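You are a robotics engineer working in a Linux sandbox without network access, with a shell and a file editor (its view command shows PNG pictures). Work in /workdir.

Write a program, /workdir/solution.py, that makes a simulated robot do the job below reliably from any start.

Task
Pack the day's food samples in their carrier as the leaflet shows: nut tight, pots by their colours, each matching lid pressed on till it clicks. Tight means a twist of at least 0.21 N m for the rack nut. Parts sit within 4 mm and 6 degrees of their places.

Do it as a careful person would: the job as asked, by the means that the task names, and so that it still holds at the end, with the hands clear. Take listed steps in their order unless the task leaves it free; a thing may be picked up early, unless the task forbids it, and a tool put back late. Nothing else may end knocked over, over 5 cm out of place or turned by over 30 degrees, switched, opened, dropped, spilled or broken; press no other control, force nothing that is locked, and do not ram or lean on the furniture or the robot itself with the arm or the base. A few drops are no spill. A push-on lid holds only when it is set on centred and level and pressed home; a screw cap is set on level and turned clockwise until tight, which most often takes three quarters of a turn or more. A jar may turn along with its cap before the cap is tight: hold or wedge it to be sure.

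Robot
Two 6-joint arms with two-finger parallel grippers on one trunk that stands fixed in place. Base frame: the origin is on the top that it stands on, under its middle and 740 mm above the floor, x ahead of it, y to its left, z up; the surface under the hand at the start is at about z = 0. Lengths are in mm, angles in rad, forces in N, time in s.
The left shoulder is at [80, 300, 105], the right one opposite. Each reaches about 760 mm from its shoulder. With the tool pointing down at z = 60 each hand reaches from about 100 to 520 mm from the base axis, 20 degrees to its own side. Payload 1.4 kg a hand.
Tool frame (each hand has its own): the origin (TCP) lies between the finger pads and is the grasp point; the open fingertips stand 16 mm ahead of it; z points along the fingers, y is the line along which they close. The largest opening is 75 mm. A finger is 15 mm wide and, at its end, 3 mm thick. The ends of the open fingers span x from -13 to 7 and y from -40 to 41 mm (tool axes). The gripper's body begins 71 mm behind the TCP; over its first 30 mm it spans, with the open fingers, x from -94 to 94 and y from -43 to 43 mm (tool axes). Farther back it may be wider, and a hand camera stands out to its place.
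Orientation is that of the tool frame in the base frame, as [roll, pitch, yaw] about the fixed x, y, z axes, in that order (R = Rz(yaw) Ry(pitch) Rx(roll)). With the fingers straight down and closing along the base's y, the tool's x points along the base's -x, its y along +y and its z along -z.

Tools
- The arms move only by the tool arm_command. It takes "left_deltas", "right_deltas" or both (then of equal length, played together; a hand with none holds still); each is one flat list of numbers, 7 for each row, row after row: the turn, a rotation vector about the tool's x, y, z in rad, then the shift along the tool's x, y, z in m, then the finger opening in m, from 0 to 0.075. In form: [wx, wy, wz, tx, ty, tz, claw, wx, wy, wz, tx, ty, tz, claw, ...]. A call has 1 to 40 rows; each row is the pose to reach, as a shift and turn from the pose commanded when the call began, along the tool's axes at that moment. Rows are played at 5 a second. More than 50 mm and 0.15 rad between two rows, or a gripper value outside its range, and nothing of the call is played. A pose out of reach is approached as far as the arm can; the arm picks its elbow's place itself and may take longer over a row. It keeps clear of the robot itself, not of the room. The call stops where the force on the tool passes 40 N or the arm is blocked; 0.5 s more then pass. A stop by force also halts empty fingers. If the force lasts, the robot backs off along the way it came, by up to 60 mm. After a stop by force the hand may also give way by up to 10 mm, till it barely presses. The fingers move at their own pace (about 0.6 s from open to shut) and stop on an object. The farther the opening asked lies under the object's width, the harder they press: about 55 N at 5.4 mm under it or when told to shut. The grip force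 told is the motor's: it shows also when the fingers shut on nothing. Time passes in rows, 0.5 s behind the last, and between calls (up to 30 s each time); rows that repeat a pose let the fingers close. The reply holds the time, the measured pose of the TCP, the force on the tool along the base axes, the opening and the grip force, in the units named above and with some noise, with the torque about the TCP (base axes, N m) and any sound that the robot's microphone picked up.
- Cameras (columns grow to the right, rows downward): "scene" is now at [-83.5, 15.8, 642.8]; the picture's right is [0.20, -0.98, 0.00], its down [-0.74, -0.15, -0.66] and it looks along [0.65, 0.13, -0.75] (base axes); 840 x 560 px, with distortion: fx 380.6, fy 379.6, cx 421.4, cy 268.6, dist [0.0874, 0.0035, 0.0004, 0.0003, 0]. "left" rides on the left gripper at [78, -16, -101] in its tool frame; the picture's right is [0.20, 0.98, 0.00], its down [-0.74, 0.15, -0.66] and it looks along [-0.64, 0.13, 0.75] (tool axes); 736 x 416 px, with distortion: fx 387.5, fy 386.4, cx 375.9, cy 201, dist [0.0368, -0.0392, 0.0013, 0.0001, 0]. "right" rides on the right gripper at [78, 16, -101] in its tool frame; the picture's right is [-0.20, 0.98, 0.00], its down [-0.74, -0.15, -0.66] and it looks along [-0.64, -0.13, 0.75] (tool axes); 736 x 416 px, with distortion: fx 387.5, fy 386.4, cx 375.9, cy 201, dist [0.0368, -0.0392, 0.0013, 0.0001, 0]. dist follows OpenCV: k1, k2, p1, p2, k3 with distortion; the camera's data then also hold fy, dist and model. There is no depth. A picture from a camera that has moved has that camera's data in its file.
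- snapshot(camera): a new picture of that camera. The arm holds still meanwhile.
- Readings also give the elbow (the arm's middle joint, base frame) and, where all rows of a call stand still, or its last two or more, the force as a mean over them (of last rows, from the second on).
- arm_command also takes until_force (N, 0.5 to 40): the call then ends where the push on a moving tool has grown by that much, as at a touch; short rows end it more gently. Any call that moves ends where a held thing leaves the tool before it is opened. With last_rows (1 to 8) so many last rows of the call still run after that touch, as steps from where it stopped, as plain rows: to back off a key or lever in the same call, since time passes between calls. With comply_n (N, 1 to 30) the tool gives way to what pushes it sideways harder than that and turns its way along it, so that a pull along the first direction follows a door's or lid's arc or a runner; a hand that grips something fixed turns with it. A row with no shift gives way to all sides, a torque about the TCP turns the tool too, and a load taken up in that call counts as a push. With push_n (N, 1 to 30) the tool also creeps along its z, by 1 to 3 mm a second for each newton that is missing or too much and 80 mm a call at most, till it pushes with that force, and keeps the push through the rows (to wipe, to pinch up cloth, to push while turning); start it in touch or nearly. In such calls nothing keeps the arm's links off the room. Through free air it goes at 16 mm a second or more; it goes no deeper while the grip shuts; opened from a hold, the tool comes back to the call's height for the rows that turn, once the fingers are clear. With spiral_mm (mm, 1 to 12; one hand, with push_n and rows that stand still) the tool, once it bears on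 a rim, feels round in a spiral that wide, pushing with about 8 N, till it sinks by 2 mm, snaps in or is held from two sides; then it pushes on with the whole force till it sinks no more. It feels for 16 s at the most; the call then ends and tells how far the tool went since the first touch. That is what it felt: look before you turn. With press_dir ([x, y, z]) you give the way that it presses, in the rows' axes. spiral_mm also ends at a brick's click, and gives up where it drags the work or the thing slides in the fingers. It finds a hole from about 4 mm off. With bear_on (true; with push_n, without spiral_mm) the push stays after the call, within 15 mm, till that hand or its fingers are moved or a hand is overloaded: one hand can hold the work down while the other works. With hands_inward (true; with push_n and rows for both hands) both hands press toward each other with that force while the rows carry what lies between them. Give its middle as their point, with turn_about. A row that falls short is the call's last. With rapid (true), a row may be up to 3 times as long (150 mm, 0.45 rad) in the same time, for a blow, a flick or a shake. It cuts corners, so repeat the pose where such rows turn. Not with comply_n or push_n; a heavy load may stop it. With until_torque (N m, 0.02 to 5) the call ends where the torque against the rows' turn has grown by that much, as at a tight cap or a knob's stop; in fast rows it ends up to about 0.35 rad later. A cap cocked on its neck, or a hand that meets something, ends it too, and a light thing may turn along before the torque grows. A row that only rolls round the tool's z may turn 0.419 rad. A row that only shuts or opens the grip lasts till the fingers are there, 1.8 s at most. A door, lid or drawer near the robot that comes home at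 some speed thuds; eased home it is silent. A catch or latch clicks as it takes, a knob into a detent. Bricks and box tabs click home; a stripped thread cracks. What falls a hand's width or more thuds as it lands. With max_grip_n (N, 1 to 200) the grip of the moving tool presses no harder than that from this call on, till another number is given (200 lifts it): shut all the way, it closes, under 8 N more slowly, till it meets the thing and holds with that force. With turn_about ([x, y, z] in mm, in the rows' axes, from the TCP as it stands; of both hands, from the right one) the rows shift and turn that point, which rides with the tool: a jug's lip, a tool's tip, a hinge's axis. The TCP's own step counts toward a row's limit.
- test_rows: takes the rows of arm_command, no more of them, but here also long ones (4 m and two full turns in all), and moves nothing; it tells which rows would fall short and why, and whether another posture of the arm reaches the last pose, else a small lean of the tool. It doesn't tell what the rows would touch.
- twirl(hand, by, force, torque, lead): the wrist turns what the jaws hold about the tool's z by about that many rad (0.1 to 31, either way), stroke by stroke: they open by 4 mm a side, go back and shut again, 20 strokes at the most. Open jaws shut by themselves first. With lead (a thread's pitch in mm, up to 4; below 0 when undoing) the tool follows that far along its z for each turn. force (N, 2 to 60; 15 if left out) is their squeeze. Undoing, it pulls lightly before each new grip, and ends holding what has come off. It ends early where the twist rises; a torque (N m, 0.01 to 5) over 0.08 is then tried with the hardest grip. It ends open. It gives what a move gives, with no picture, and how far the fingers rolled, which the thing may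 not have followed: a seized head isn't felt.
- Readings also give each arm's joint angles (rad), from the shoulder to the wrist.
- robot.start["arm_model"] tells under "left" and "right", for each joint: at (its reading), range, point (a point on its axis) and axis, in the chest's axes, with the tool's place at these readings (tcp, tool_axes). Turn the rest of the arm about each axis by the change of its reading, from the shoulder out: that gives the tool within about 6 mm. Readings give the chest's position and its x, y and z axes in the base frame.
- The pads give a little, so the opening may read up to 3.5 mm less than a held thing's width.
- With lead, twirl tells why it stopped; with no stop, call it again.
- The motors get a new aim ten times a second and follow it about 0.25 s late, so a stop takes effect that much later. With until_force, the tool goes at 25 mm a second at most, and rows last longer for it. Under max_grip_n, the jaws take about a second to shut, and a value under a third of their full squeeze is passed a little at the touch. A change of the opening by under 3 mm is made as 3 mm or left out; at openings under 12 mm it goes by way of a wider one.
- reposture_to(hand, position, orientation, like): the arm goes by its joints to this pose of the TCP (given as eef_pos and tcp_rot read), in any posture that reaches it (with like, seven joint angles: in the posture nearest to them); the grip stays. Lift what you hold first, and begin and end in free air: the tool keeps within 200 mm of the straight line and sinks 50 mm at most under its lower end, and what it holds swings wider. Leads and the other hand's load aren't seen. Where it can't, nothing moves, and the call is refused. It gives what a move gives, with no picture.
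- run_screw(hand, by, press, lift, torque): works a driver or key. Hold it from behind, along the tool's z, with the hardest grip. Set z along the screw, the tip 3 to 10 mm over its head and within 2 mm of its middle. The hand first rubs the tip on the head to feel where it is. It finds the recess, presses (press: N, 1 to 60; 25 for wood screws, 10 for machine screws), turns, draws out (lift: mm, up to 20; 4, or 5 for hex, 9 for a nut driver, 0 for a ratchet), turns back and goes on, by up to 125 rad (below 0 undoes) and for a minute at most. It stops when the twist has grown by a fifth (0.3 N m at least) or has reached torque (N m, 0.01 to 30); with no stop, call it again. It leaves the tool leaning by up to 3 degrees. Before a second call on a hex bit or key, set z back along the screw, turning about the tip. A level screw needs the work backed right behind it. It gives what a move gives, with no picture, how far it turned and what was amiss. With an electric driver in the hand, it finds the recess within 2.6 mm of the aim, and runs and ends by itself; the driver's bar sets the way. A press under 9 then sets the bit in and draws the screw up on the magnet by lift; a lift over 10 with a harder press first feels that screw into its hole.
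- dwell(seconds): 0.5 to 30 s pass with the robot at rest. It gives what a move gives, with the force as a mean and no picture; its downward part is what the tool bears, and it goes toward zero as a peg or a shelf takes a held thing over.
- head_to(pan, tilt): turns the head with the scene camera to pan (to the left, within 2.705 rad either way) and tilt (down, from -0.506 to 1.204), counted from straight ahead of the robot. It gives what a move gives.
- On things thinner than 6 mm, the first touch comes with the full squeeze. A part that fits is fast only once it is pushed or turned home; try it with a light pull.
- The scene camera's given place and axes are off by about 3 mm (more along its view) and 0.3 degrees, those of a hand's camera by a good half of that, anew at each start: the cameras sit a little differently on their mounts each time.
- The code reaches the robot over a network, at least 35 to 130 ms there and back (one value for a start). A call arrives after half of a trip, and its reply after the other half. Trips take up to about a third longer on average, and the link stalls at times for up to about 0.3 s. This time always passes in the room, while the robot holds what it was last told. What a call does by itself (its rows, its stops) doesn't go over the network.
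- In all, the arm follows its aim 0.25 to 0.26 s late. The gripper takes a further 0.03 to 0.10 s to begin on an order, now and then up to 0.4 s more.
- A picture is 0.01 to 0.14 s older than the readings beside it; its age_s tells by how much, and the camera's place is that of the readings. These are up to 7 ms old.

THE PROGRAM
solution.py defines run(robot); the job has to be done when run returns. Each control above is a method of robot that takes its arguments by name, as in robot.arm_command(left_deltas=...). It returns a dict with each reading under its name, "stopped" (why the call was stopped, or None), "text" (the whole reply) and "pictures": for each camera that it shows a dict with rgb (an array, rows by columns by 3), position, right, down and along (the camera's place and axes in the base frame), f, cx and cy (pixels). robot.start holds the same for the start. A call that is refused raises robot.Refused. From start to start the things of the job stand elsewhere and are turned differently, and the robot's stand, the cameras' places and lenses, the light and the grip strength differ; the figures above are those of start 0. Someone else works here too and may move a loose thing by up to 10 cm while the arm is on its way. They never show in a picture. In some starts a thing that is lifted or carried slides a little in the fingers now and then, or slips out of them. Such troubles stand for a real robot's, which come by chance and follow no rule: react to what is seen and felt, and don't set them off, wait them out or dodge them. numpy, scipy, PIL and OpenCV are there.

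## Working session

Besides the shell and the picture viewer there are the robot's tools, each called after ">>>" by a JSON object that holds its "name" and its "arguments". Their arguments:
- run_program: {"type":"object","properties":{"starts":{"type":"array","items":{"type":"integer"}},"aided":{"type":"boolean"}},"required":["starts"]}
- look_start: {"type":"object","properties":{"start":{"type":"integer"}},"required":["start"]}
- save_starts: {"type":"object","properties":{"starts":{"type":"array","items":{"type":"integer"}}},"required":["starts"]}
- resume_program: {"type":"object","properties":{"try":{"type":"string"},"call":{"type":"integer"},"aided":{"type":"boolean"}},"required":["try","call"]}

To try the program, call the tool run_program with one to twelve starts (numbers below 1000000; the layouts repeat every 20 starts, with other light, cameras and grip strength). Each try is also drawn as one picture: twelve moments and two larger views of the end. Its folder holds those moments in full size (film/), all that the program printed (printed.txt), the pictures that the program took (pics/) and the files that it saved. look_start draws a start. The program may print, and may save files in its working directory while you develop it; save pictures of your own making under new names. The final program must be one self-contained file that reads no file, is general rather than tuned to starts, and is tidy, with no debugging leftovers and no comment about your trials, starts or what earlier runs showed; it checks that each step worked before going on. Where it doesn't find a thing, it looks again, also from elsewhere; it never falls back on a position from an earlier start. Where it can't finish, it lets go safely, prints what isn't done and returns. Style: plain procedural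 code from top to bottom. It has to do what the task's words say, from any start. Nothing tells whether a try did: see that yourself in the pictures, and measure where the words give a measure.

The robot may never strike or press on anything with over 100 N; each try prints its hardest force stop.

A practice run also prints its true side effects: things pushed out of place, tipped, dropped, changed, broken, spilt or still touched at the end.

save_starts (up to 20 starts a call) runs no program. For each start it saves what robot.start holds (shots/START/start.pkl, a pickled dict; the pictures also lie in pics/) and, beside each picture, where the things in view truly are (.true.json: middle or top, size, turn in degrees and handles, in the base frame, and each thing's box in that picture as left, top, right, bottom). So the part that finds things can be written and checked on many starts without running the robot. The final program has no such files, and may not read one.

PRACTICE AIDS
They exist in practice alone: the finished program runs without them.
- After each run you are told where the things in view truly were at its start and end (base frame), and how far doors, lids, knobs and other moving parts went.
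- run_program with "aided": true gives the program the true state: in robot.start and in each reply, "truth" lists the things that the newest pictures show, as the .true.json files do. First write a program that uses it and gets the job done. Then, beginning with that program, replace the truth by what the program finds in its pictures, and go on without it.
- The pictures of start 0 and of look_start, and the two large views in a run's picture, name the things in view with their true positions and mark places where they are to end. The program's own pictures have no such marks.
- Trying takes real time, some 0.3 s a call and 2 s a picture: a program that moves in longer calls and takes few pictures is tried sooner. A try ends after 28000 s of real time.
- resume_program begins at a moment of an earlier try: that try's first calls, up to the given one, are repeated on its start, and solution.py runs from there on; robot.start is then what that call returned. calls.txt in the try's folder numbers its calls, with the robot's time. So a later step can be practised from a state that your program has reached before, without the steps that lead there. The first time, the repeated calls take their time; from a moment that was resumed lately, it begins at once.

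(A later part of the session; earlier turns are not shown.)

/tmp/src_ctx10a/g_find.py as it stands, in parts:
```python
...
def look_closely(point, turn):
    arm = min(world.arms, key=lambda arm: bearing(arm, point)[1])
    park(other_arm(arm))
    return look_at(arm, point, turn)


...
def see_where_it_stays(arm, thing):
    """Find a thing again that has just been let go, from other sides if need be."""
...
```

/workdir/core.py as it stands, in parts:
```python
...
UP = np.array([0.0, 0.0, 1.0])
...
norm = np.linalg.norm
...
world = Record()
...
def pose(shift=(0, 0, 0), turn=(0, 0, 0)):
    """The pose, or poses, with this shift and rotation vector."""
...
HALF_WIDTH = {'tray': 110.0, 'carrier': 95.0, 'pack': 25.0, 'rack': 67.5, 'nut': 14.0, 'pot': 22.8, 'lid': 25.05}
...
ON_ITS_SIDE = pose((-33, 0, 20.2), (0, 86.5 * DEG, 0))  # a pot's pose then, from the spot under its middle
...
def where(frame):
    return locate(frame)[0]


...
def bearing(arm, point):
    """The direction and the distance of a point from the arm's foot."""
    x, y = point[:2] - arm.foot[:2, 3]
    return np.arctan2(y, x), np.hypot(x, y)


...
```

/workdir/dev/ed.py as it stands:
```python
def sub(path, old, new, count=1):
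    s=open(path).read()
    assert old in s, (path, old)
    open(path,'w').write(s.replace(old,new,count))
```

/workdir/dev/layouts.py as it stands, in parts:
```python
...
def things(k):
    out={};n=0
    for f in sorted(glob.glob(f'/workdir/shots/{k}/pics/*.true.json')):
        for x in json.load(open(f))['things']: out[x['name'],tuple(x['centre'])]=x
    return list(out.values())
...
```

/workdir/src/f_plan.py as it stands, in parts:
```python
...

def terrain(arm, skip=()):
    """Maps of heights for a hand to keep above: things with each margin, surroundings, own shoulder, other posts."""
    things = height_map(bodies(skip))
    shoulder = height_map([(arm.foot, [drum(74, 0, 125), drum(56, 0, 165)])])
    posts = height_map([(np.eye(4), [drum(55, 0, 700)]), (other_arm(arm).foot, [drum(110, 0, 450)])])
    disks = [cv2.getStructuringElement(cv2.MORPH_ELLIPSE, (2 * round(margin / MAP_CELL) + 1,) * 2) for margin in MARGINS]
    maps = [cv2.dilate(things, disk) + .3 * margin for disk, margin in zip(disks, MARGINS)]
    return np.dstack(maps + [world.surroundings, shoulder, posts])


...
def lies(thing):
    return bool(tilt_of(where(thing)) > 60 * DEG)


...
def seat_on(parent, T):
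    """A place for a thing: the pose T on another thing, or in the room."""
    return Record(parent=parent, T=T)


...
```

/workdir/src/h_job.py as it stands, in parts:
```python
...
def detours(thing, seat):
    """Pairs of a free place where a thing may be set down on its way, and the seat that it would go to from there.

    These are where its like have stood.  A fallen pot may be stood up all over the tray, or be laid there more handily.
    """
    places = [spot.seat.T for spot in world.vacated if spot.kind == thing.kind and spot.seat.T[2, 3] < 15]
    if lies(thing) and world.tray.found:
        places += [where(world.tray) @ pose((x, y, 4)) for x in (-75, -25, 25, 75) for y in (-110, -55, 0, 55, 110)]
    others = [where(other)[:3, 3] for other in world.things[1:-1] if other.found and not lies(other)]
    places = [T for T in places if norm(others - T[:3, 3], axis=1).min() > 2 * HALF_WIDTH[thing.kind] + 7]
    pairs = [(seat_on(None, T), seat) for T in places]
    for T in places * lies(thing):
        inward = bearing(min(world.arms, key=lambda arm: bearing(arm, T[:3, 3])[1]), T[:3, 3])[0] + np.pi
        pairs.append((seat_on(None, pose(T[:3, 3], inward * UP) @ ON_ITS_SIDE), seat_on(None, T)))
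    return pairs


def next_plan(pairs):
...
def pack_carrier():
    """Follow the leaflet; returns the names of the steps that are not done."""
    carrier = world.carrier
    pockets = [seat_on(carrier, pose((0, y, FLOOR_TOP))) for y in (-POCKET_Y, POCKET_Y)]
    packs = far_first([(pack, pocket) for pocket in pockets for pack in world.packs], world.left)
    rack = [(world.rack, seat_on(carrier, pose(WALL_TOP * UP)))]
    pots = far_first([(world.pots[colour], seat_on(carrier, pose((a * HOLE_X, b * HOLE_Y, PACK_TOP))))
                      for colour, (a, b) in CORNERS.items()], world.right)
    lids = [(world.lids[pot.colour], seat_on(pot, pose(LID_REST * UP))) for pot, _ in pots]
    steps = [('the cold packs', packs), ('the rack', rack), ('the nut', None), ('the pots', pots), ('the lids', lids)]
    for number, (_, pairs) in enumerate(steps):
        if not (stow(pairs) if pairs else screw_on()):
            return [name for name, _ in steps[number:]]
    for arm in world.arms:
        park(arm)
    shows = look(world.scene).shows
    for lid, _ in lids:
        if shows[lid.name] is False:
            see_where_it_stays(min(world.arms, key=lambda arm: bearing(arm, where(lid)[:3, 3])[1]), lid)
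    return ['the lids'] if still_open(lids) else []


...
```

```bash
cd /workdir && python3 - <<'E'
import sys; sys.path.insert(0,'dev')
from ed import sub
sub('src/h_job.py','''    """Pairs of a free place where a thing may be set down on its way, and the seat that it would go to from there.

    These are where its like have stood.  A fallen pot may be stood up all over the tray, or be laid there more handily.
    """
    places = [spot.seat.T for spot in world.vacated if spot.kind == thing.kind and spot.seat.T[2, 3] < 15]
    if lies(thing) and world.tray.found:
        places += [where(world.tray) @ pose((x, y, 4)) for x in (-75, -25, 25, 75) for y in (-110, -55, 0, 55, 110)]
    others = [where(other)[:3, 3] for other in world.things[1:-1] if other.found and not lies(other)]
    places = [T for T in places if norm(others - T[:3, 3], axis=1).min() > 2 * HALF_WIDTH[thing.kind] + 7]
    pairs = [(seat_on(None, T), seat) for T in places]
    for T in places * lies(thing):
        inward = bearing(min(world.arms, key=lambda arm: bearing(arm, T[:3, 3])[1]), T[:3, 3])[0] + np.pi
        pairs.append((seat_on(None, pose(T[:3, 3], inward * UP) @ ON_ITS_SIDE), seat_on(None, T)))
    return pairs
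''','''    """Pairs of a free place where a thing may be set down on its way, and the seat that it would go to from there.

    These are where its like have stood.  A fallen pot may be stood up all over the tray, or be laid there handily.
    """
    places = [spot.seat.T for spot in world.vacated if spot.kind == thing.kind and spot.seat.T[2, 3] < 15]
    if lies(thing) and world.tray.found:
        places += [where(world.tray) @ pose((x, y, 4)) for x in (-70, -23, 23, 70) for y in (-104, -52, 0, 52, 104)]
    others = [where(other)[:3, 3] for other in world.things[1:-1] if other.found and not lies(other)]
    places = [T for T in places if norm(others - T[:3, 3], axis=1).min() > 2 * HALF_WIDTH[thing.kind] + 7]
    pairs = [(seat_on(None, T), seat) for T in places]
    if lies(thing):
        for T in places:
            inward = bearing(nearest_arm(T[:3, 3]), T[:3, 3])[0] + np.pi
            pairs.append((seat_on(None, pose(T[:3, 3], inward * UP) @ ON_ITS_SIDE), seat_on(None, T)))
    return pairs
''')
sub('src/h_job.py','''see_where_it_stays(min(world.arms, key=lambda arm: bearing(arm, where(lid)[:3, 3])[1]), lid)''','''see_where_it_stays(nearest_arm(where(lid)[:3, 3]), lid)''')
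sub('src/g_find.py','''    arm = min(world.arms, key=lambda arm: bearing(arm, point)[1])
''','''    arm = nearest_arm(point)
''')
sub('src/f_plan.py','''def terrain(arm, skip=()):''','''def nearest_arm(point):
    return min(world.arms, key=lambda arm: bearing(arm, point)[1])


def terrain(arm, skip=()):''')
E
dev/build.sh; awk 'length>120{print FILENAME": "FNR": "length}' src/*.py; dev/p.sh '040*' '^ look|^== |^ press|gripped' 200 | head -70
```

```text
src/d_vision.py: 321: 121
src/f_plan.py: 6: 121
src/f_plan.py: 9: 122
src/f_plan.py: 12: 122
src/f_plan.py: 63: 121
src/f_plan.py: 195: 123
src/h_job.py: 74: 124
#### 040_start100
FIND blue pot
 blue pot: true [246, -92] z[-4, 63] yaw -96 tilt 84 est [280.3 -98.7 26.5] yaw 7.5
PLAN yellow pot right open 62 lean 10 shift -0 z53 pick r200 h 1 put r367 h -7 cost 0.6 tip 0 top 125 
 rehearse at 38: track [0.5 0.4 0.3] miss [0.6 0.2 0.4] rot [-0. 0. 0.2] trim [-1. -8. 1. -1. 0. 1.]
 rehearse at 0: track [ 0.2 -0.5 0.3] miss [ 0.1 -0.1 0.3] rot [ 0.1 -0.3 0.2] trim [ 1. -3. -3. 3. 1. 4.]
 rehearse at 35: track [ 0.3 0.8 -0.5] miss [ 0.1 1.6 -0.4] rot [-0.1 -0.1 0.4] trim [-0. -5. -3. 3. -2. 5.]
 rehearse at 28: track [-0.3 0.9 0.1] miss [-0.4 0.6 0.1] rot [ 0.1 0.1 -0.2] trim [-2. -3. -5. 3. -2. 0.]
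 lower_in left 0.9 off [-0.3 -0.5 0.9]
 placed [0.5 0.4 0.4] tilt 0.1 SITS yellow pot: true [249, 9] z[32, 98] yaw -55 tilt 0
PLAN blue pot right open 52.5 lean -55 shift 8 z58 pick r272 h -73 put r270 h-116 cost 12.3 tip 0 top 90 RELAY
 rehearse at 38: track [0.8 1.7 0.4] miss [0.6 1.5 0.4] rot [0.1 0.2 0.5] trim [-2. -4. -3. 4. 4. 5.]
 rehearse at 0: track [ 0.2 -1. 0.7] miss [-0.7 -0.3 1.4] rot [0.6 2. 0.2] trim [ 1. -3. -1. 0. 4. 6.]
 rehearse at 35: track [-2.1 -0.7 -6.9] miss [-2.6 -0.3 -7.4] rot [-1.8 -0.4 0.6] trim [ 0. -7. -5. 11. -16. 4.]
 rehearse at 28: track [-0.3 -0.4 -1.4] miss [-0.3 -0.3 -1.4] rot [-0.8 -0.1 0.5] trim [ -2. -11. 2. 4. -30. 6.]
 lower_in left 5.5 off [-1.4 0.1 5.5]
JIGGLE blue pot 2
 lower_in left 7 off [-0.2 1.3 7. ]
JIGGLE blue pot 4
 lower_in left 6.3 off [-0.4 1.7 6.3]
STUCK blue pot
 blue pot: true [249, -107] z[9, 78] yaw -84 tilt 4 est [ 251.8 -103.3 10.4] yaw -55.3
 rehearse at 35: track [-1. 0.6 -0.3] miss [-0.8 0. -0.4] rot [-0.1 -0.2 0. ] trim [ 1. -7. -4. 6. -30. 7.]
 rehearse at 28: track [ 0.4 0.1 -0.3] miss [ 0.3 0.3 -0.5] rot [-0.1 -0. 0.1] trim [ -1. -8. -2. 6. -30. 6.]
 lower_in left 4.8 off [-1. 1.3 4.8]
JIGGLE blue pot 2
 lower_in left 4.2 off [0.3 2. 4.2]
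 placed [3.7 1.1 1.3] tilt 1.3 NOT SEATED blue pot: true [249, -106] z[4, 70] yaw -83 tilt 0
PLAN blue pot left open 62 lean 10 shift -0 z53 pick r445 h 33 put r385 h -3 cost 0.9 tip 0 top 134 
 rehearse at 38: track [ 0.8 -0. 0.9] miss [0.6 0.1 0.9] rot [-0.3 -0. 0.2] trim [-2. -7. 5. -3. -5. 2.]
 rehearse at 0: track [ 0.3 -0.1 -1.2] miss [-0.2 -0.6 -1.4] rot [ 0.3 -0.3 -0.3] trim [ -0. -12. 8. -5. -5. -2.]
 rehearse at 35: track [-1.3 1.6 2.5] miss [-1.9 1.3 2.6] rot [-0. 0.1 0.3] trim [-2. -3. 3. -6. -5. 1.]
 rehearse at 28: track [-0.5 -0.9 -2.3] miss [-0.5 -0.6 -2.5] rot [ 0.2 0.3 -0.1] trim [-1. -6. -2. -4. -6. 0.]
 rehearse at 28: track [-0.6 0.5 -0.2] miss [-0.7 0.3 -0. ] rot [-0.1 0.1 -0.2] trim [-2. -3. -7. -0. -8. -2.]
 lower_in left 0.5 off [ 0. -0.3 0.5]
 placed [0.4 0.3 0.2] tilt 0.1 SITS blue pot: true [328, 20] z[32, 98] yaw -100 tilt 0
PLAN red lid right open 64 lean 25 shift -5 z19 pick r306 h -10 put r483 h 4 cost 3.4 tip 0 top 141 
 rehearse at 18: track [-1.3 5.7 2. ] miss [-1.5 5.7 1.7] rot [1.4 0.9 0.7] trim [ 0. 1. -3. -2. -10. 3.]
 rehearse at 18: track [ 0.6 1.6 -1.2] miss [ 0.7 1.8 -0.9] rot [0.4 0.3 0.4] trim [ 0. -3. -3. 0. -1. 5.]
 rehearse at 0: track [0.5 0.2 0.3] miss [0.2 0.2 0.1] rot [ 0.4 -0.1 0. ] trim [ 2. 0. -7. 6. 4. 5.]
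 rehearse at 19: track [-0.4 2.2 -2. ] miss [-0.8 2.7 -1.7] rot [-0.5 -0.1 0.3] trim [-1. -6. -4. -1. 0. 6.]
 rehearse at 12: track [ 0.5 0.1 -0.5] miss [ 0.6 0.3 -0.2] rot [-0. -0.3 -0.2] trim [-3. -6. -7. 3. -6. 1.]
 lower_in left 0.8 off [-0.3 -0.4 0.8]
 [410 arm_command t=1121] None | heard: snap
 placed [ 0.5 0.2 -0.5] tilt 0.5 SITS red lid: true [315, 111] z[91, 103] yaw -53 tilt 0
PLAN green lid right open 64 lean 30 shift -5 z18 pick r394 h -66 put r435 h -8 cost 3.7 tip 0 top 141 
 rehearse at 18: track [1.9 0. 4.6] miss [1.5 0.1 4.8] rot [ 0.5 -0.6 0.1] trim [ 0. 4. -4. 4. 2. 4.]
 rehearse at 0: track [ 0.5 -0.9 -0.8] miss [ 0.1 -0.9 -0.5] rot [-0.1 0. -0. ] trim [ 2. 2. -5. 7. 1. 6.]
 rehearse at 19: track [-0.8 2.1 0.1] miss [-0.9 2.6 -0.3] rot [-0.1 0.3 0. ] trim [ 0. 2. -3. -0. 2. 3.]
 rehearse at 12: track [-0.2 -0.3 1.3] miss [-0. -0.2 1.2] rot [ 0.3 -0.1 -0.2] trim [ 1. 8. -9. 5. 1. -1.]
 lower_in left -0 off [ 0.2 0.3 -0. ]
 [436 arm_command t=1177] None | heard: snap
 placed [ 0.2 -0.3 -0.7] tilt 0.8 SITS green lid: true [236, 100] z[91, 103] yaw 26 tilt 0
PLAN blue lid right open 64 lean 15 shift -3 z19 pick r430 h -3 put r419 h -11 cost 2.3 tip 0 top 131 
 rehearse at 18: track [1.2 0.9 0.5] miss [1. 0.7 0.3] rot [-0.1 -0.1 0.2] trim [-2. 5. -2. 1. -0. 2.]
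 rehearse at 0: track [ 0.7 -1.2 0.2] miss [ 0.6 -1. 0.2] rot [ 0.2 -0.1 0.1] trim [ 2. 6. -4. 5. 3. 6.]
 rehearse at 19: track [-0.4 2. -2.6] miss [-0.7 2. -2.3] rot [-0.5 0.2 0.1] trim [-1. 1. -6. 3. -1. 1.]
 rehearse at 12: track [-0.3 -1.5 2.6] miss [-0.2 -1.6 2.7] rot [ 0.2 -0.1 -0.1] trim [ 2. 5. -3. -1. 0. 4.]
 rehearse at 12: track [ 0.2 1.2 -1. ] miss [ 0.2 1.1 -0.9] rot [-0.1 -0.2 0.2] trim [-1. 7. -9. 5. -2. 4.]
 lower_in left 0.6 off [-0. -0.6 0.6]
 [462 arm_command t=1228] None | heard: snap
 placed [ 0.4 -0.5 -0.6] tilt 0.8 SITS blue lid: true [328, 20] z[91, 103] yaw -73 tilt 0
PLAN yellow lid right open 64 lean 10 shift -2 z19 pick r273 h 3 put r365 h 22 cost 2.1 tip 0 top 130 
 rehearse at 18: track [ 1.2 -0.2 -0.8] miss [ 1.3 0.1 -0.9] rot [-0.1 0.3 0.1] trim [-0. -3. -2. 2. -1. 4.]
 rehearse at 0: track [-0.6 -0.8 0. ] miss [-0.7 -0.7 0.1] rot [-0. -0.1 -0. ] trim [ 1. 1. -7. 5. -3. 5.]
 rehearse at 19: track [-0.3 2.3 1. ] miss [-0.3 2.3 1. ] rot [ 0.1 -0.1 0.3] trim [ -1. 6. -10. 6. -1. 4.]
 rehearse at 12: track [ 1. -0.4 1.3] miss [ 0.9 -0.4 1.4] rot [ 0.1 -0. -0.2] trim [ 1. 3. -1. 2. 1. 2.]
 lower_in left 1 off [-0.4 -1.2 1. ]
 [485 arm_command t=1277] None | heard: snap
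 placed [ 0.1 1. -0.2] tilt 0.7 SITS yellow lid: true [249, 9] z[91, 103] yaw -32 tilt 0
```

```bash
cd /workdir && cat src/c_filter.py src/d_vision.py
```

```text
# ------------------------------------------------------------------------------------- kinematics

JOINT_AXES = np.array([(0, 0, 1), (0, 1, 0), (0, 1, 0), (0, 1, 0), (1, 0, 0), (0, 0, 1)], float)
# How far each joint trails its command through friction.
LAGS = np.array([6.5, 17, 14, 12, 13, 13]) * 1e-3
# How hard each joint pulls toward its command, in N m a rad.
STIFFNESS = np.array([80, 80, 80, 10, 10, 10])
# What is added to the joint commands against the arm's sag, till better is learnt.
FIRST_TRIM = np.array([0, -6, -2, 0, 0, 0]) * 1e-3
LINK_MASSES = np.array([0, .7, 1.2, .9, .4, .8, .3])


def chain(arm, q):
    """The poses of the six joints and of the tool, in the frame of the arm's foot, for one set of angles or many."""
    turns = np.insert(JOINT_AXES * np.asarray(q)[..., None], 6, 0, axis=-2)
    return np.array(list(itertools.accumulate(np.moveaxis(pose(arm.links, turns), -3, 0), np.matmul)))


def joints_for(arm, T):
    """The joint angles that put the tool at T (in the frame of the arm's foot); NaN if out of reach."""
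    upper, fore, wrist = arm.links[2:5, 2]
    R = T[..., :3, :3]
    x, y, z = np.moveaxis(T[..., :3, 3] - R @ arm.links[6], -1, 0)
    swing = np.arctan2(y, x)
    cos, sin = np.cos(swing)[..., None], np.sin(swing)[..., None]
    ahead, across = cos * R[..., 0, :] + sin * R[..., 1, :], cos * R[..., 1, :] - sin * R[..., 0, :]
    pitch = np.arctan2(ahead[..., 2], R[..., 2, 2]) % (2 * np.pi)
    out = np.hypot(x, y) - arm.links[1, 0] - wrist * np.sin(pitch)
    high = z - arm.links[1, 2] - wrist * np.cos(pitch)
    bend = (out ** 2 + high ** 2 - upper ** 2 - fore ** 2) / (2 * upper * fore)
    elbow = np.arccos(np.where(np.abs(bend) < 1, bend, np.nan))
    shoulder = np.arctan2(out, high) - np.arctan2(fore * np.sin(elbow), upper + fore * np.cos(elbow))
    return np.stack([swing, shoulder, elbow, pitch - shoulder - elbow, -np.arcsin(across[..., 2]),
                     np.arctan2(across[..., 0], across[..., 1])], -1)


def joint_twists(links):
    """How each joint moves what it carries, as twists in the frame that the links are given in."""
    axes = np.einsum('jab,jb->ja', links[:6, :3, :3], JOINT_AXES)
    return np.vstack([np.cross(links[:6, :3, 3], axes).T, axes.T])


def weight_torques(arm, q, masses):
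    """The torques (N m) on the joints from masses (kg) at the joints and at the tool."""
    links = chain(arm, q)
    places, axes = links[:, :3, 3], joint_twists(links)[3:].T
    moments = np.cross(places[None] - places[:6, None], -9.8e-3 * UP) * masses[:, None]
    return np.einsum('jmk,jk,jm->j', moments, axes, np.triu(np.ones((6, 7))))


def error_terms(arm, q, play):
    """How the true joint angles differ from those read: by an offset, play in the gears, bending and drift."""
    return np.hstack([np.eye(6), np.diag(play), np.diag(weight_torques(arm, q, LINK_MASSES)), np.eye(6)])


# ----------------------------------------------------------------------------------------- filter

DRIFT = 1.2e-3


def add_unknowns(sigmas):
    first = len(world.cov)
    world.cov = block_diag(world.cov, np.diag(np.square(sigmas)))
    return slice(first, len(world.cov))


def spread(mm, degrees):
    """Standard deviations of a twist; each part is one number, or three for x, y and z."""
    return np.r_[np.broadcast_to(mm, 3), np.broadcast_to(degrees, 3) * DEG]


def add_frame(kind, parent, T, sigmas, **more):
    """A frame whose pose on its parent is unknown by a twist of the given spread."""
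    frame = Record(kind=kind, parent=parent, T=T, columns=add_unknowns(sigmas), **more)
    world.frames.append(frame)
    return frame


def locate(frame):
    """A frame's pose in the room, and the twist by which each unknown moves it."""
    if frame is None:
        return np.eye(4), np.zeros((6, len(world.cov)))
    T, slopes = locate(frame.parent)
    if frame.kind == 'hand':
        terms = error_terms(frame, frame.q, frame.play)
        links = T @ chain(frame, frame.q + terms @ frame.errors)
        slopes[:, frame.columns] += joint_twists(links) @ terms
        return links[6], slopes
    T = T @ frame.T
    slopes[:, frame.columns] += adjoint(T)
    return T, slopes


def where(frame):
    return locate(frame)[0]


def relate(frame, viewer):
    """A frame's pose in another, and the twist in its own axes by which each unknown moves it there."""
    (T, slopes), (V, viewer_slopes) = locate(frame), locate(viewer)
    return inv(V) @ T, adjoint(inv(T)) @ (slopes - viewer_slopes)


def correct(frame, viewer, T, information, pull):
    """Take in a measured pose T of a frame in another, with the information and the rest of pull about T."""
    taken = np.zeros(len(world.cov))
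    for _ in range(3):
        now, H = relate(frame, viewer)
        gain = world.cov @ H.T @ inv(np.eye(6) + information @ H @ world.cov @ H.T)
        total = gain @ (pull + information @ (H @ taken - twist_of(inv(T) @ now)))
        for other in world.frames:
            other.T = other.T @ nudge((total - taken)[other.columns])
        for arm in world.arms:
            arm.errors += (total - taken)[arm.columns]
        taken = total
    cov = world.cov - gain @ information @ H @ world.cov
    world.cov = (cov + cov.T) / 2


def loosen(frame, sigmas):
    """Allow that a frame has moved by about this much."""
    world.cov[frame.columns, frame.columns] += np.diag(np.square(sigmas))


def attach(thing, parent):
    """From now on the thing moves with this parent: a hand, another thing, or None for the room."""
    thing.T, H = relate(thing, parent)
    change = np.eye(len(world.cov))
    change[thing.columns] = H
    world.cov = change @ world.cov @ change.T
    thing.parent = parent


def stands_on(frame, other):
    """Whether a frame is the other one or moves with it."""
    return frame is other or frame is not None and stands_on(frame.parent, other)


def note_joints(arm, q):
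    """Take in new joint readings; the farther the arm has gone, the more of its drift is new."""
    kept = np.exp(-norm(q - arm.q) / .6 - np.abs(q - arm.q) / .3)
    drift = slice(arm.columns.stop - 6, arm.columns.stop)
    arm.errors[-6:] *= kept
    world.cov[drift] *= kept[:, None]
    world.cov[:, drift] *= kept
    world.cov[drift, drift] += np.diag(DRIFT ** 2 * (1 - kept ** 2))
    arm.q = q


def read_pose(reply, name):
    return pose(reply[name + '_eef_pos'], Rotation.from_euler('xyz', reply[name + '_tcp_rot']).as_rotvec())


def camera_pose(picture):
    return pose_of(picture['position'], np.transpose([picture['right'], picture['down'], picture['along']]))


def add_arm(start, name):
    """An arm's record: its build from the robot's own model, its unknown errors and its camera."""
    model = {key: np.array(value, float) for key, value in start['arm_model'][name].items()}
    used = np.ptp(model['range'], axis=1) > 0
    points, axes = model['point'][used] + start['chest position'], model['axis'][used]
    tool = pose_of(model['tcp'] + start['chest position'], model['tool_axes'].T)
    wrist = points[5] + axes[5] * ((points[4] - points[5]) @ axes[5])
    foot = pose(points[0] * (1, 1, 0))
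    links = np.array([(0, 0, 0), (norm((points[1] - points[0])[:2]), 0, points[1, 2]),
                      UP * norm(points[2] - points[1]), UP * norm(points[3] - points[2]),
                      UP * norm(wrist - points[3]), (0, 0, 0), -apply(inv(tool), [wrist])[0]])
    arm = Record(kind='hand', name=name, foot=foot, links=links, errors=np.zeros(24), play=np.zeros(6),
                 parent=add_frame('foot', None, foot, spread((5, 5, 3), (.8, .8, 2))), held=None,
                 width=start[name + '_width'], opening=75.0, side=np.sign(foot[1, 3]))
    arm.columns = add_unknowns(np.r_[np.full(6, 3 * DEG), np.full(6, 1.5e-3), np.full(6, 1.5e-3), np.full(6, DRIFT)])
    arm.errors[6:12] = -1.5e-3
    home = joints_for(arm, inv(foot) @ tool)
    signs = np.sign(np.sum(joint_twists(chain(arm, home))[3:].T * axes, 1))
    arm.limits = np.sort(home[:, None] + signs[:, None] * (model['range'][used] - model['at'][used, None]), 1)
    arm.q = joints_for(arm, inv(foot) @ read_pose(start, name))
    arm.command = arm.q.copy()
    arm.mount = inv(read_pose(start, name)) @ camera_pose(start['pictures'][name])
    arm.camera = add_frame('camera', arm, arm.mount, spread((1.5, 1.5, 2), .2), name=name)
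    arm.fingers = add_frame('fingers', arm, np.eye(4), np.zeros(6), name='fingers', colour=None)
    arm.trim, arm.tracked = FIRST_TRIM, False
    arm.solids = [drum(46, -20, length + 30) for length in links[2:5, 2]]
    return arm


def add_thing(kind, name, colour=None):
    thing = add_frame(kind, None, np.eye(4), np.zeros(6), name=name, colour=colour, found=False, sure=False,
                      not_at=[], clicked=False, tight=False, twists=[])
    world.things.append(thing)
    return thing


def set_up(robot):
    vars(world).clear()
    vars(world).update(robot=robot, cov=np.zeros((0, 0)), frames=[], things=[], vacated=[], failures=[], snaps=0,
                       random=np.random.default_rng(0))
    world.left, world.right = world.arms = [add_arm(robot.start, name) for name in ('left', 'right')]
    world.head = add_frame('head', None, camera_pose(robot.start['pictures']['scene']), np.zeros(6))
    world.scene = add_frame('camera', world.head, np.eye(4), spread((2.5, 2.5, 4), .3), name='scene')
    world.carrier, world.rack = add_thing('carrier', 'carrier'), add_thing('rack', 'rack')
    world.packs = [add_thing('pack', f'cold pack {number}') for number in (1, 2)]
    world.lids = {colour: add_thing('lid', f'{colour} lid', colour) for colour in CORNERS}
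    world.pots = {colour: add_thing('pot', f'{colour} pot', colour) for colour in CORNERS}
    world.nut, world.tray = add_thing('nut', 'nut'), add_thing('tray', 'pot tray')


# ----------------------------------------------------------------------------------------- seeing

# How much of its outline and colours a thing has to show to count as found at a new place, and at its known one.
CLEAR_MERIT = {'tray': .85, 'carrier': .6, 'pack': .6, 'rack': .6, 'nut': .6, 'pot': .52, 'lid': .72}
FAIR_MERIT = {'tray': .6, 'carrier': .6, 'pack': .6, 'rack': .6, 'nut': .5, 'pot': .5, 'lid': .53, 'fingers': .6}


def bodies(skip=()):
    """All that is known to take up room, as pairs of a pose and the solids in its frame."""
    return [(where(thing), SOLIDS[thing.kind]) for thing in world.things
            if thing.found and not any(thing is other for other in skip)]


def arm_bodies(arm):
    links = where(arm.parent) @ chain(arm, arm.q + error_terms(arm, arm.q, arm.play) @ arm.errors)
    fingers = [links[6] @ np.diag([1, side, 1, 1]) @ pose((0, arm.width / 2, 0)) for side in (-1, 1)]
    return ([(T, FINGER_SOLIDS) for T in fingers] + [(links[6], HAND_SOLIDS)]
            + [(T, [part]) for T, part in zip(links[1:4], arm.solids)])


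def hidden(points, eye, blockers, margin):
    """Which points lie behind one of the bodies, as seen from eye."""
    behind = np.zeros(len(points), bool)
    for T, solids in blockers:
        local = np.c_[np.vstack([points, eye]), np.ones(len(points) + 1)] @ inv(T).T
        for part in solids:
            outside = local @ part.planes.T - margin
            here, there = outside[:-1], outside[-1]
            if there.max() > 0:
                fall = here - there
                crossing = here / np.where(np.abs(fall) < 1e-9, 1e-9, fall)
                enters = np.where(fall >= 0, crossing, 0).max(1)
                behind |= np.maximum(enters, 0) < np.where(fall < 0, crossing, 1).min(1)
    return behind


def develop(camera, picture):
    """A picture made ready for matching."""
    image = cv2.GaussianBlur(np.float32(picture['rgb']), (0, 0), .7)
    soft = cv2.GaussianBlur(image, (0, 0), 1)
    chroma = soft @ np.exp(2j * np.pi * np.arange(3) / 3) / (soft.mean(2) + 8)
    tints = [(np.abs(chroma) > .13) & (np.abs(wrap(np.angle(chroma) - hue)) < (.65 if name == 'food' else .4))
             for name, hue in HUES.items()] + [image.max(2) < .4 * np.percentile(image.max(2), 85)]
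    slopes = np.stack([cv2.Sobel(image, -1, *order, scale=1 / 8) for order in ((1, 0), (0, 1))], -1)
    return Record(camera=camera, lens=picture, image=image, tints=np.dstack(tints), slopes=slopes, maps={},
                  arms=[body for arm in world.arms for body in arm_bodies(arm)])


def project(view, points):
    """Pixels of points given in the camera's frame; those behind the camera land far outside."""
    lens = view.lens
    depth = np.maximum(points[..., 2], 1)
    x, y = points[..., 0] / depth, points[..., 1] / depth
    k1, k2, p1, p2, k3 = lens.get('dist', np.zeros(5))
    r = np.minimum(x * x + y * y, 2.5)
    gain = 1 + r * (k1 + r * (k2 + r * k3))
    return np.stack([lens['cx'] + lens['f'] * (x * gain + 2 * p1 * x * y + p2 * (r + 2 * x * x)),
                     lens['cy'] + lens.get('fy', lens['f']) * (y * gain + p1 * (r + 2 * y * y) + 2 * p2 * x * y)], -1)


def project_edges(view, T, edges):
    """Pixels and outward normals of an outline, for one pose in the camera's frame or for many."""
    pixels = project(view, apply(T, edges[:, :3]))
    along = unit(project(view, apply(T, edges[:, :3] + .3 * edges[:, 3:6])) - pixels)
    return pixels, np.stack([along[..., 1], -along[..., 0]], -1)


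def pixel_slopes(view, T, points):
    """How the pixels of points move with a twist of their frame."""
    small = np.diag(spread(.1, .05))
    moved = project(view, apply(T @ nudge(small), points)) - project(view, apply(T, points))
    return np.moveaxis(moved, 0, -1) / np.diag(small)


def look_up(picture, pixels):
    column = np.clip(pixels[..., 0] + .5, 0, picture.shape[1] - 1).astype(int)
    return picture[np.clip(pixels[..., 1] + .5, 0, picture.shape[0] - 1).astype(int), column]


def in_sight(view, thing, T, points):
    """Which points of a thing at T in the camera's frame show in the picture."""
    eye = where(view.camera)
    local = apply(T, points)
    pixels = project(view, local)
    seen = (local[:, 2] > 20) & np.all((pixels > 4) & (pixels < np.subtract(view.image.shape[1::-1], 5)), 1)
    if thing.kind in SOLIDS:
        for blockers, margin in ((view.arms, 1.5), (bodies([thing]), 1), ([(eye @ T, SOLIDS[thing.kind])], -1.2)):
            seen[seen] = ~hidden(apply(eye, local[seen]), eye[:3, 3], blockers, margin)
    return seen


def visible_outline(view, thing, T):
    """The edges of a thing that should show, and their share of all that face the camera."""
    edges = outline(thing, inv(T)[:3, 3])
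    seen = in_sight(view, thing, T, edges[:, :3])
    return edges[seen], seen.mean()


def edge_map(view, step, blur):
    """Strength and direction of one kind of colour step in each pixel, as complex numbers, spread out."""
    if (step, blur) not in view.maps:
        if (step, 0) not in view.maps:
            slope = view.slopes[..., 0] + 1j * view.slopes[..., 1]
            if STEP_NAMES[step] == 'any':
                sharp = (slope ** 2).sum(2) / ((np.abs(slope) ** 2).sum(2) + 50)
            else:
                slope = -slope @ STEP_WEIGHTS[step]
                sharp = slope / np.sqrt(np.abs(slope) ** 2 + 25)
            sharp[[0, -1]] = sharp[:, [0, -1]] = 0
            view.maps[step, 0] = np.float32(np.dstack([sharp.real, sharp.imag]))
        view.maps[step, blur] = cv2.GaussianBlur(view.maps[step, 0], (0, 0), blur).view(np.complex64)[..., 0]
    return view.maps[step, blur]


def edge_scores(view, poses, edges, blur):
    """How well an outline lies on the picture's edges at each of many poses, to within about blur pixels."""
    pixels, normals = project_edges(view, poses, edges)
    facing = normals[..., 0] - 1j * normals[..., 1]
    blur = 2 ** (round(2 * np.log2(np.clip(blur, .7, 16))) / 2)
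    total = np.zeros(len(poses))
    for step in np.unique(edges[:, 9]).astype(int):
        some = edges[:, 9] == step
        power = 2 if STEP_NAMES[step] == 'any' else 1
        total += (look_up(edge_map(view, step, blur), pixels[:, some]) * facing[:, some] ** power).real.sum(1)
    return total / len(edges)


def tint_matches(view, T, points, tints):
    return look_up(view.tints, project(view, apply(T, points)))[..., np.arange(len(tints)), tints]


def nearest_edges(view, pixels, normals, steps, reach):
    """For each pixel, how far along its normal the best edge within reach lies, and whether there is one."""
    offsets = np.arange(-reach - 1, reach + 1.1, .5)
    along = normals[:, None, ::-1] * (1, -1)
    line_pixels = pixels[:, None] + offsets[:, None] * normals[:, None]
    profile = np.mean([cv2.remap(view.image, np.float32(line_pixels + side * along), None, cv2.INTER_LINEAR,
                                 borderMode=cv2.BORDER_REPLICATE) for side in (-1, 0, 1)], 0)
    change = profile[:, :-2] - profile[:, 2:]
    weights = STEP_WEIGHTS[steps.astype(int)]
    strength = np.where(weights.any(1)[:, None], np.einsum('nsk,nk->ns', change, weights), norm(change, axis=2))
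    before, here, after, offsets = strength[:, :-2], strength[:, 1:-1], strength[:, 2:], offsets[2:-2]
    merit = np.sqrt(np.maximum(here, 0)) * np.exp(-(offsets / reach) ** 2)
    merit *= (here >= before) & (here > after) & (here > 4)
    best = np.arange(len(pixels)), merit.argmax(1)
    shift = .25 * (before - after)[best] / np.minimum((before - 2 * here + after)[best], -1e-6)
    return offsets[best[1]] + np.clip(shift, -.5, .5), merit[best] > 0


def rough_scores(view, poses, edges, spots, blur):
    """How well a thing's outline and colours agree with the picture at each of many poses."""
    scores = blur * edge_scores(view, poses, edges[::len(edges) // 90 + 1], blur)
    return scores + .5 * tint_matches(view, poses, *spots).mean(1) if len(spots[1]) else scores


def pixel_scatter(view, T, points, cov):
    slopes = pixel_slopes(view, T, points)
    return np.sqrt(np.einsum('nak,kl,nal->', slopes, cov, slopes) / len(points) / 2)


def visible_patches(view, thing, T):
    points, tints = patches(thing, inv(T)[:3, 3])
    seen = in_sight(view, thing, T, points)
    return points[seen], tints[seen]


def rough_twist(view, thing, T, edges, cov):
    """The twist within cov that lays an outline best on the picture, by ever narrower random draws."""
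    scatter = pixel_scatter(view, T, edges[:, :3], cov)
    values, vectors = np.linalg.eigh(cov)
    root = vectors * np.sqrt(np.maximum(values, 0))
    best, size, spots = np.zeros((1, 6)), 1.2, visible_patches(view, thing, T)
    while size * scatter > 1.5:
        count = int(np.clip(8 * (size * scatter) ** 2, 300, 6000))
        draws = np.vstack([best, best[np.arange(count) % len(best)] + size * world.random.normal(size=(count, 6))])
        scores = rough_scores(view, T @ nudge(draws @ root.T), edges, spots, np.clip(size * scatter / 5, 1, 8))
        best = draws[np.argsort(-scores * np.exp(-np.sum(draws ** 2, 1) / 120))[:10]]
        size *= .4
    return root @ best[0]


def match(view, thing, T, cov):
    """Fit a thing's outline to a picture, near the pose T in the camera's frame; None if too little shows."""
    edges, share = visible_outline(view, thing, T)
    if len(edges) < 14:
        return None
    twist = rough_twist(view, thing, T, edges, cov)
    for turn, reach in enumerate((4, 3, 3, 2, 2, 2)):
        at = T @ nudge(twist)
        if turn % 3 == 0:
            edges, share = visible_outline(view, thing, at)
        if len(edges) < 14:
            return None
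        pixels, normals = project_edges(view, at, edges)
        misses, exists = nearest_edges(view, pixels, normals, edges[:, 9], reach)
        slopes = np.einsum('na,nak->nk', normals, pixel_slopes(view, at, edges[:, :3]))
        weights = exists / (1 + (misses / (.3 * reach)) ** 2) ** (1 if reach > 2 else 2)
        weights *= 4 * min(1, 16 / max(weights.sum(), 1))
        information, pull = (slopes.T * weights) @ slopes, (slopes.T * weights) @ misses
        twist = np.linalg.solve(np.eye(6) + cov @ information, cov @ (pull + information @ twist))
    points, tints = visible_patches(view, thing, at)
    right = tint_matches(view, at, points, tints)
    coloured = min([right[tints == tint].mean() for tint in set(tints) if np.sum(tints == tint) > 2] + [.5])
    merit = np.mean(exists & (np.abs(misses) < .9)) * (.5 + coloured)
    return Record(T=at, twist=twist, information=information, pull=pull, share=share, merit=merit)


def settled(thing, poses, heights):
    """Upright poses, raised and tilted to where a thing would come to rest on a map of heights."""
    foot = skin(SOLIDS[thing.kind])
    foot = foot[foot[:, 2] < .1]
    cells = map_cells(apply(poses, foot))
    ground = np.maximum(heights[cells[..., 0], cells[..., 1]], 2) - poses[:, 2, 3:]
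    slopes = np.zeros((len(poses), 3))
    for step in np.geomspace(.2, .01, 24):
        slopes += step * unit(foot[(ground - slopes @ foot.T).argmax(1)])
    steepness = norm(slopes, axis=1, keepdims=True)
    rest = pose(np.outer((ground - slopes @ foot.T).max(1), UP), unit(np.cross(slopes, UP)) * np.arctan(steepness))
    return (poses @ rest)[steepness[:, 0] < .9]


def facing(poses, eye):
    """Poses of a round thing, each turned about its axis till its x points to the eye."""
    x, y, _ = apply(inv(poses), [eye])[:, 0].T
    return poses @ pose(turn=np.outer(np.arctan2(y, x), UP))


def stances(thing, places, eye, fallen):
    """For each way in which a thing may stand, its poses at all the places.

    It is upright at its usual height; if it has fallen, it rests on whatever lies there, and a pot may be on its side.
    """
    if thing.kind in SYMMETRY:
        yaws = np.arange(0, SYMMETRY[thing.kind], (2 if thing.kind == 'tray' else 6) * DEG)
        stacks = [pose(places, yaw * UP) for yaw in yaws]
    else:
        stacks = [facing(pose(places), eye)]
    if fallen:
        heights = height_map(bodies([thing]))
        stacks = [settled(thing, poses, heights) for poses in stacks]
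    if fallen and thing.kind == 'pot':
        stacks += [facing(pose(places, yaw * UP) @ ON_ITS_SIDE, eye) for yaw in np.arange(0, 360, 12) * DEG]
    return stacks


def likely_poses(view, thing, middle, radius, fallen=False):
    """The few poses in the room, within radius of a point, where a picture most suggests a thing."""
    camera = where(view.camera)
    eye, pitch = camera[:3, 3], 7 if thing.kind in SYMMETRY else 3
    places = np.mgrid[90:600:pitch, -500:500:pitch, 0:1].reshape(3, -1).T + UP * REST_HEIGHT[thing.kind]
    places = places[norm(places[:, :2] - middle[:2], axis=1) < radius]
    pixels = project(view, apply(inv(camera), places))
    places = places[np.all((pixels > 0) & (pixels < view.image.shape[1::-1]), 1)]
    if not len(places):
        return []
    blur = max(1, .45 * pitch * view.lens['f'] / np.median(norm(eye - places, axis=1)))
    poses, scores = [np.zeros((0, 4, 4))], [[]]
    for some in filter(len, stances(thing, places, eye, fallen)):
        usual_eye = np.array([1, 1, 5e3]) if thing.kind in SYMMETRY else np.median(apply(inv(some), [eye])[:, 0], 0)
        edges, spots = outline(thing, usual_eye), patches(thing, usual_eye)
        if len(spots[1]):
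            some = some[tint_matches(view, inv(camera) @ some, *spots).mean(1) > .3]
        poses.append(some)
        scores.append(rough_scores(view, inv(camera) @ some, edges, spots, blur))
    poses = np.concatenate(poses)[np.argsort(-np.concatenate(scores))[:4000]]
    for other in world.things:
        beside = not fallen and other.parent is None and 'tray' not in (thing.kind, other.kind)
        if other.found and other is not thing and (beside or other.kind == thing.kind):
            apart = norm(poses[:, :2, 3] - where(other)[:2, 3], axis=1)
            poses = poses[apart > .75 * (HALF_WIDTH[thing.kind] + HALF_WIDTH[other.kind])]
    for place in thing.not_at:
        poses = poses[norm(poses[:, :2, 3] - place, axis=1) > 12]
    best = []
    while len(poses) and len(best) < 6:
        best.append(poses[0])
        poses = poses[norm(poses[:, :2, 3] - poses[0, :2, 3], axis=1) > 14]
    return best


def search(view, thing, guesses, lift):
    """Try guesses at the pose of a thing, whose height may be off by about lift; take it in if it shows clearly."""
    attach(thing, None)
    cov, last, fits = np.diag(spread((3, 3, 1 + lift), (.5 + .7 * lift, .5 + .7 * lift, 3)) ** 2), thing.T, []
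    for T in guesses:
        thing.T = T  # what stands on it goes along, and hides the right parts of it
        fit = match(view, thing, inv(where(view.camera)) @ T, cov)
        if (fit and fit.share > (.3 if thing is world.carrier else .45) and fit.merit > CLEAR_MERIT[thing.kind]
                and (thing.kind != 'pot' or band_shows(inv(fit.T)[:3, 3]))):
            fits.append((fit, T))
    thing.T = last
    if fits:
        fit, thing.T = max(fits, key=lambda pair: pair[0].merit * pair[0].share ** .3)
        thing.sure &= thing.found and norm((thing.T - last)[:3, 3]) < 12
        thing.found = True
        world.cov[thing.columns] = world.cov[:, thing.columns] = 0
        loosen(thing, spread((20, 20, lift), (.7 * lift, .7 * lift, 10)))
        correct(thing, view.camera, fit.T, fit.information, fit.pull)
    return bool(fits)


def search_upright(view, thing, middle=(0, 0), radius=1e3, lift=.5):
    return search(view, thing, likely_poses(view, thing, middle, radius), lift)


def search_fallen(view, thing, point):
    """Look for a thing that may have fallen at a point, or may stand anywhere else."""
    guesses = likely_poses(view, thing, point, 130, fallen=True) + likely_poses(view, thing, point, 1e3)
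    return search(view, thing, guesses, 7)


def least_share(thing):
    """How much of its outline a thing has to show to be judged; of the rack in the carrier, a hole or two will do."""
    return .085 if thing is world.rack and thing.parent is world.carrier else .25


def agrees(thing, fit):
    return fit is not None and fit.share > .8 * least_share(thing) and fit.merit > FAIR_MERIT[thing.kind]


def leeway(thing):
    """The covariance of how far a thing may have got unseen: little in the carrier; in a hand it may slide and swing."""
    if thing.parent is None:
        return np.diag(spread((5, 5, 3), (3, 3, 4)) ** 2)
    if stands_on(thing.parent, world.carrier):
        return np.diag(spread(1.5, 1.5) ** 2)
    slide, swing = (HOLDS[thing.kind].top - HOLDS[thing.kind].tips) / 3, adjoint(inv(thing.T))[:, 4] * 8 * DEG
    return np.diag(spread((5, 5, slide), (3, 3, 4)) ** 2) + np.outer(swing, swing)


def follow(view, thing):
    """Correct the filter from how a thing shows near its known place: True, False if it isn't there, None if hidden."""
    T, H = relate(thing, view.camera)
    cov = H @ world.cov @ H.T
    edges, share = visible_outline(view, thing, T)
    if share < least_share(thing) or len(edges) < 14:
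        return None
    if thing.kind not in ('carrier', 'fingers') and pixel_scatter(view, T, edges[:, :3], cov) > 20:
        return None
    fit = match(view, thing, T, cov + np.diag(spread(.4, .2) ** 2))
    if (not agrees(thing, fit) or fit.merit < .75) and thing.kind != 'fingers':
        wider = match(view, thing, T, cov + leeway(thing))
        if agrees(thing, wider) and (fit is None or wider.merit > fit.merit + .08):
            fit = wider
    if not agrees(thing, fit):
        return False
    if view.camera is world.scene and norm(fit.twist[:3]) < 6:
        return True  # the head's pictures repeat their errors, so they count only where something has changed
    surprise = fit.twist @ np.linalg.solve(np.eye(6) + fit.information @ cov, fit.information @ fit.twist)
    if surprise > 30 and thing.kind != 'fingers':
        world.cov[thing.columns, thing.columns] += np.outer(fit.twist, fit.twist) + np.diag(spread(.3, .1) ** 2)
    correct(thing, view.camera, fit.T, fit.information, fit.pull)
    return True


def take_picture(camera):
    return develop(camera, world.robot.snapshot(camera=camera.name)['pictures'][camera.name])


def take_in(view):
    """Correct the filter from all known things in a picture; view.shows tells which were there."""
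    hand = view.camera.parent
    if hand.kind == 'hand' and hand.held is None and hand.width > 70:
        follow(view, hand.fingers)
    view.shows = {}
    for thing in world.things:
        if thing.found:
            view.shows[thing.name] = follow(view, thing)
            thing.sure |= hand.kind == 'hand' and bool(view.shows[thing.name])
            view.arms = [body for arm in world.arms for body in arm_bodies(arm)]
    return view


def look(camera):
    return take_in(take_picture(camera))
```

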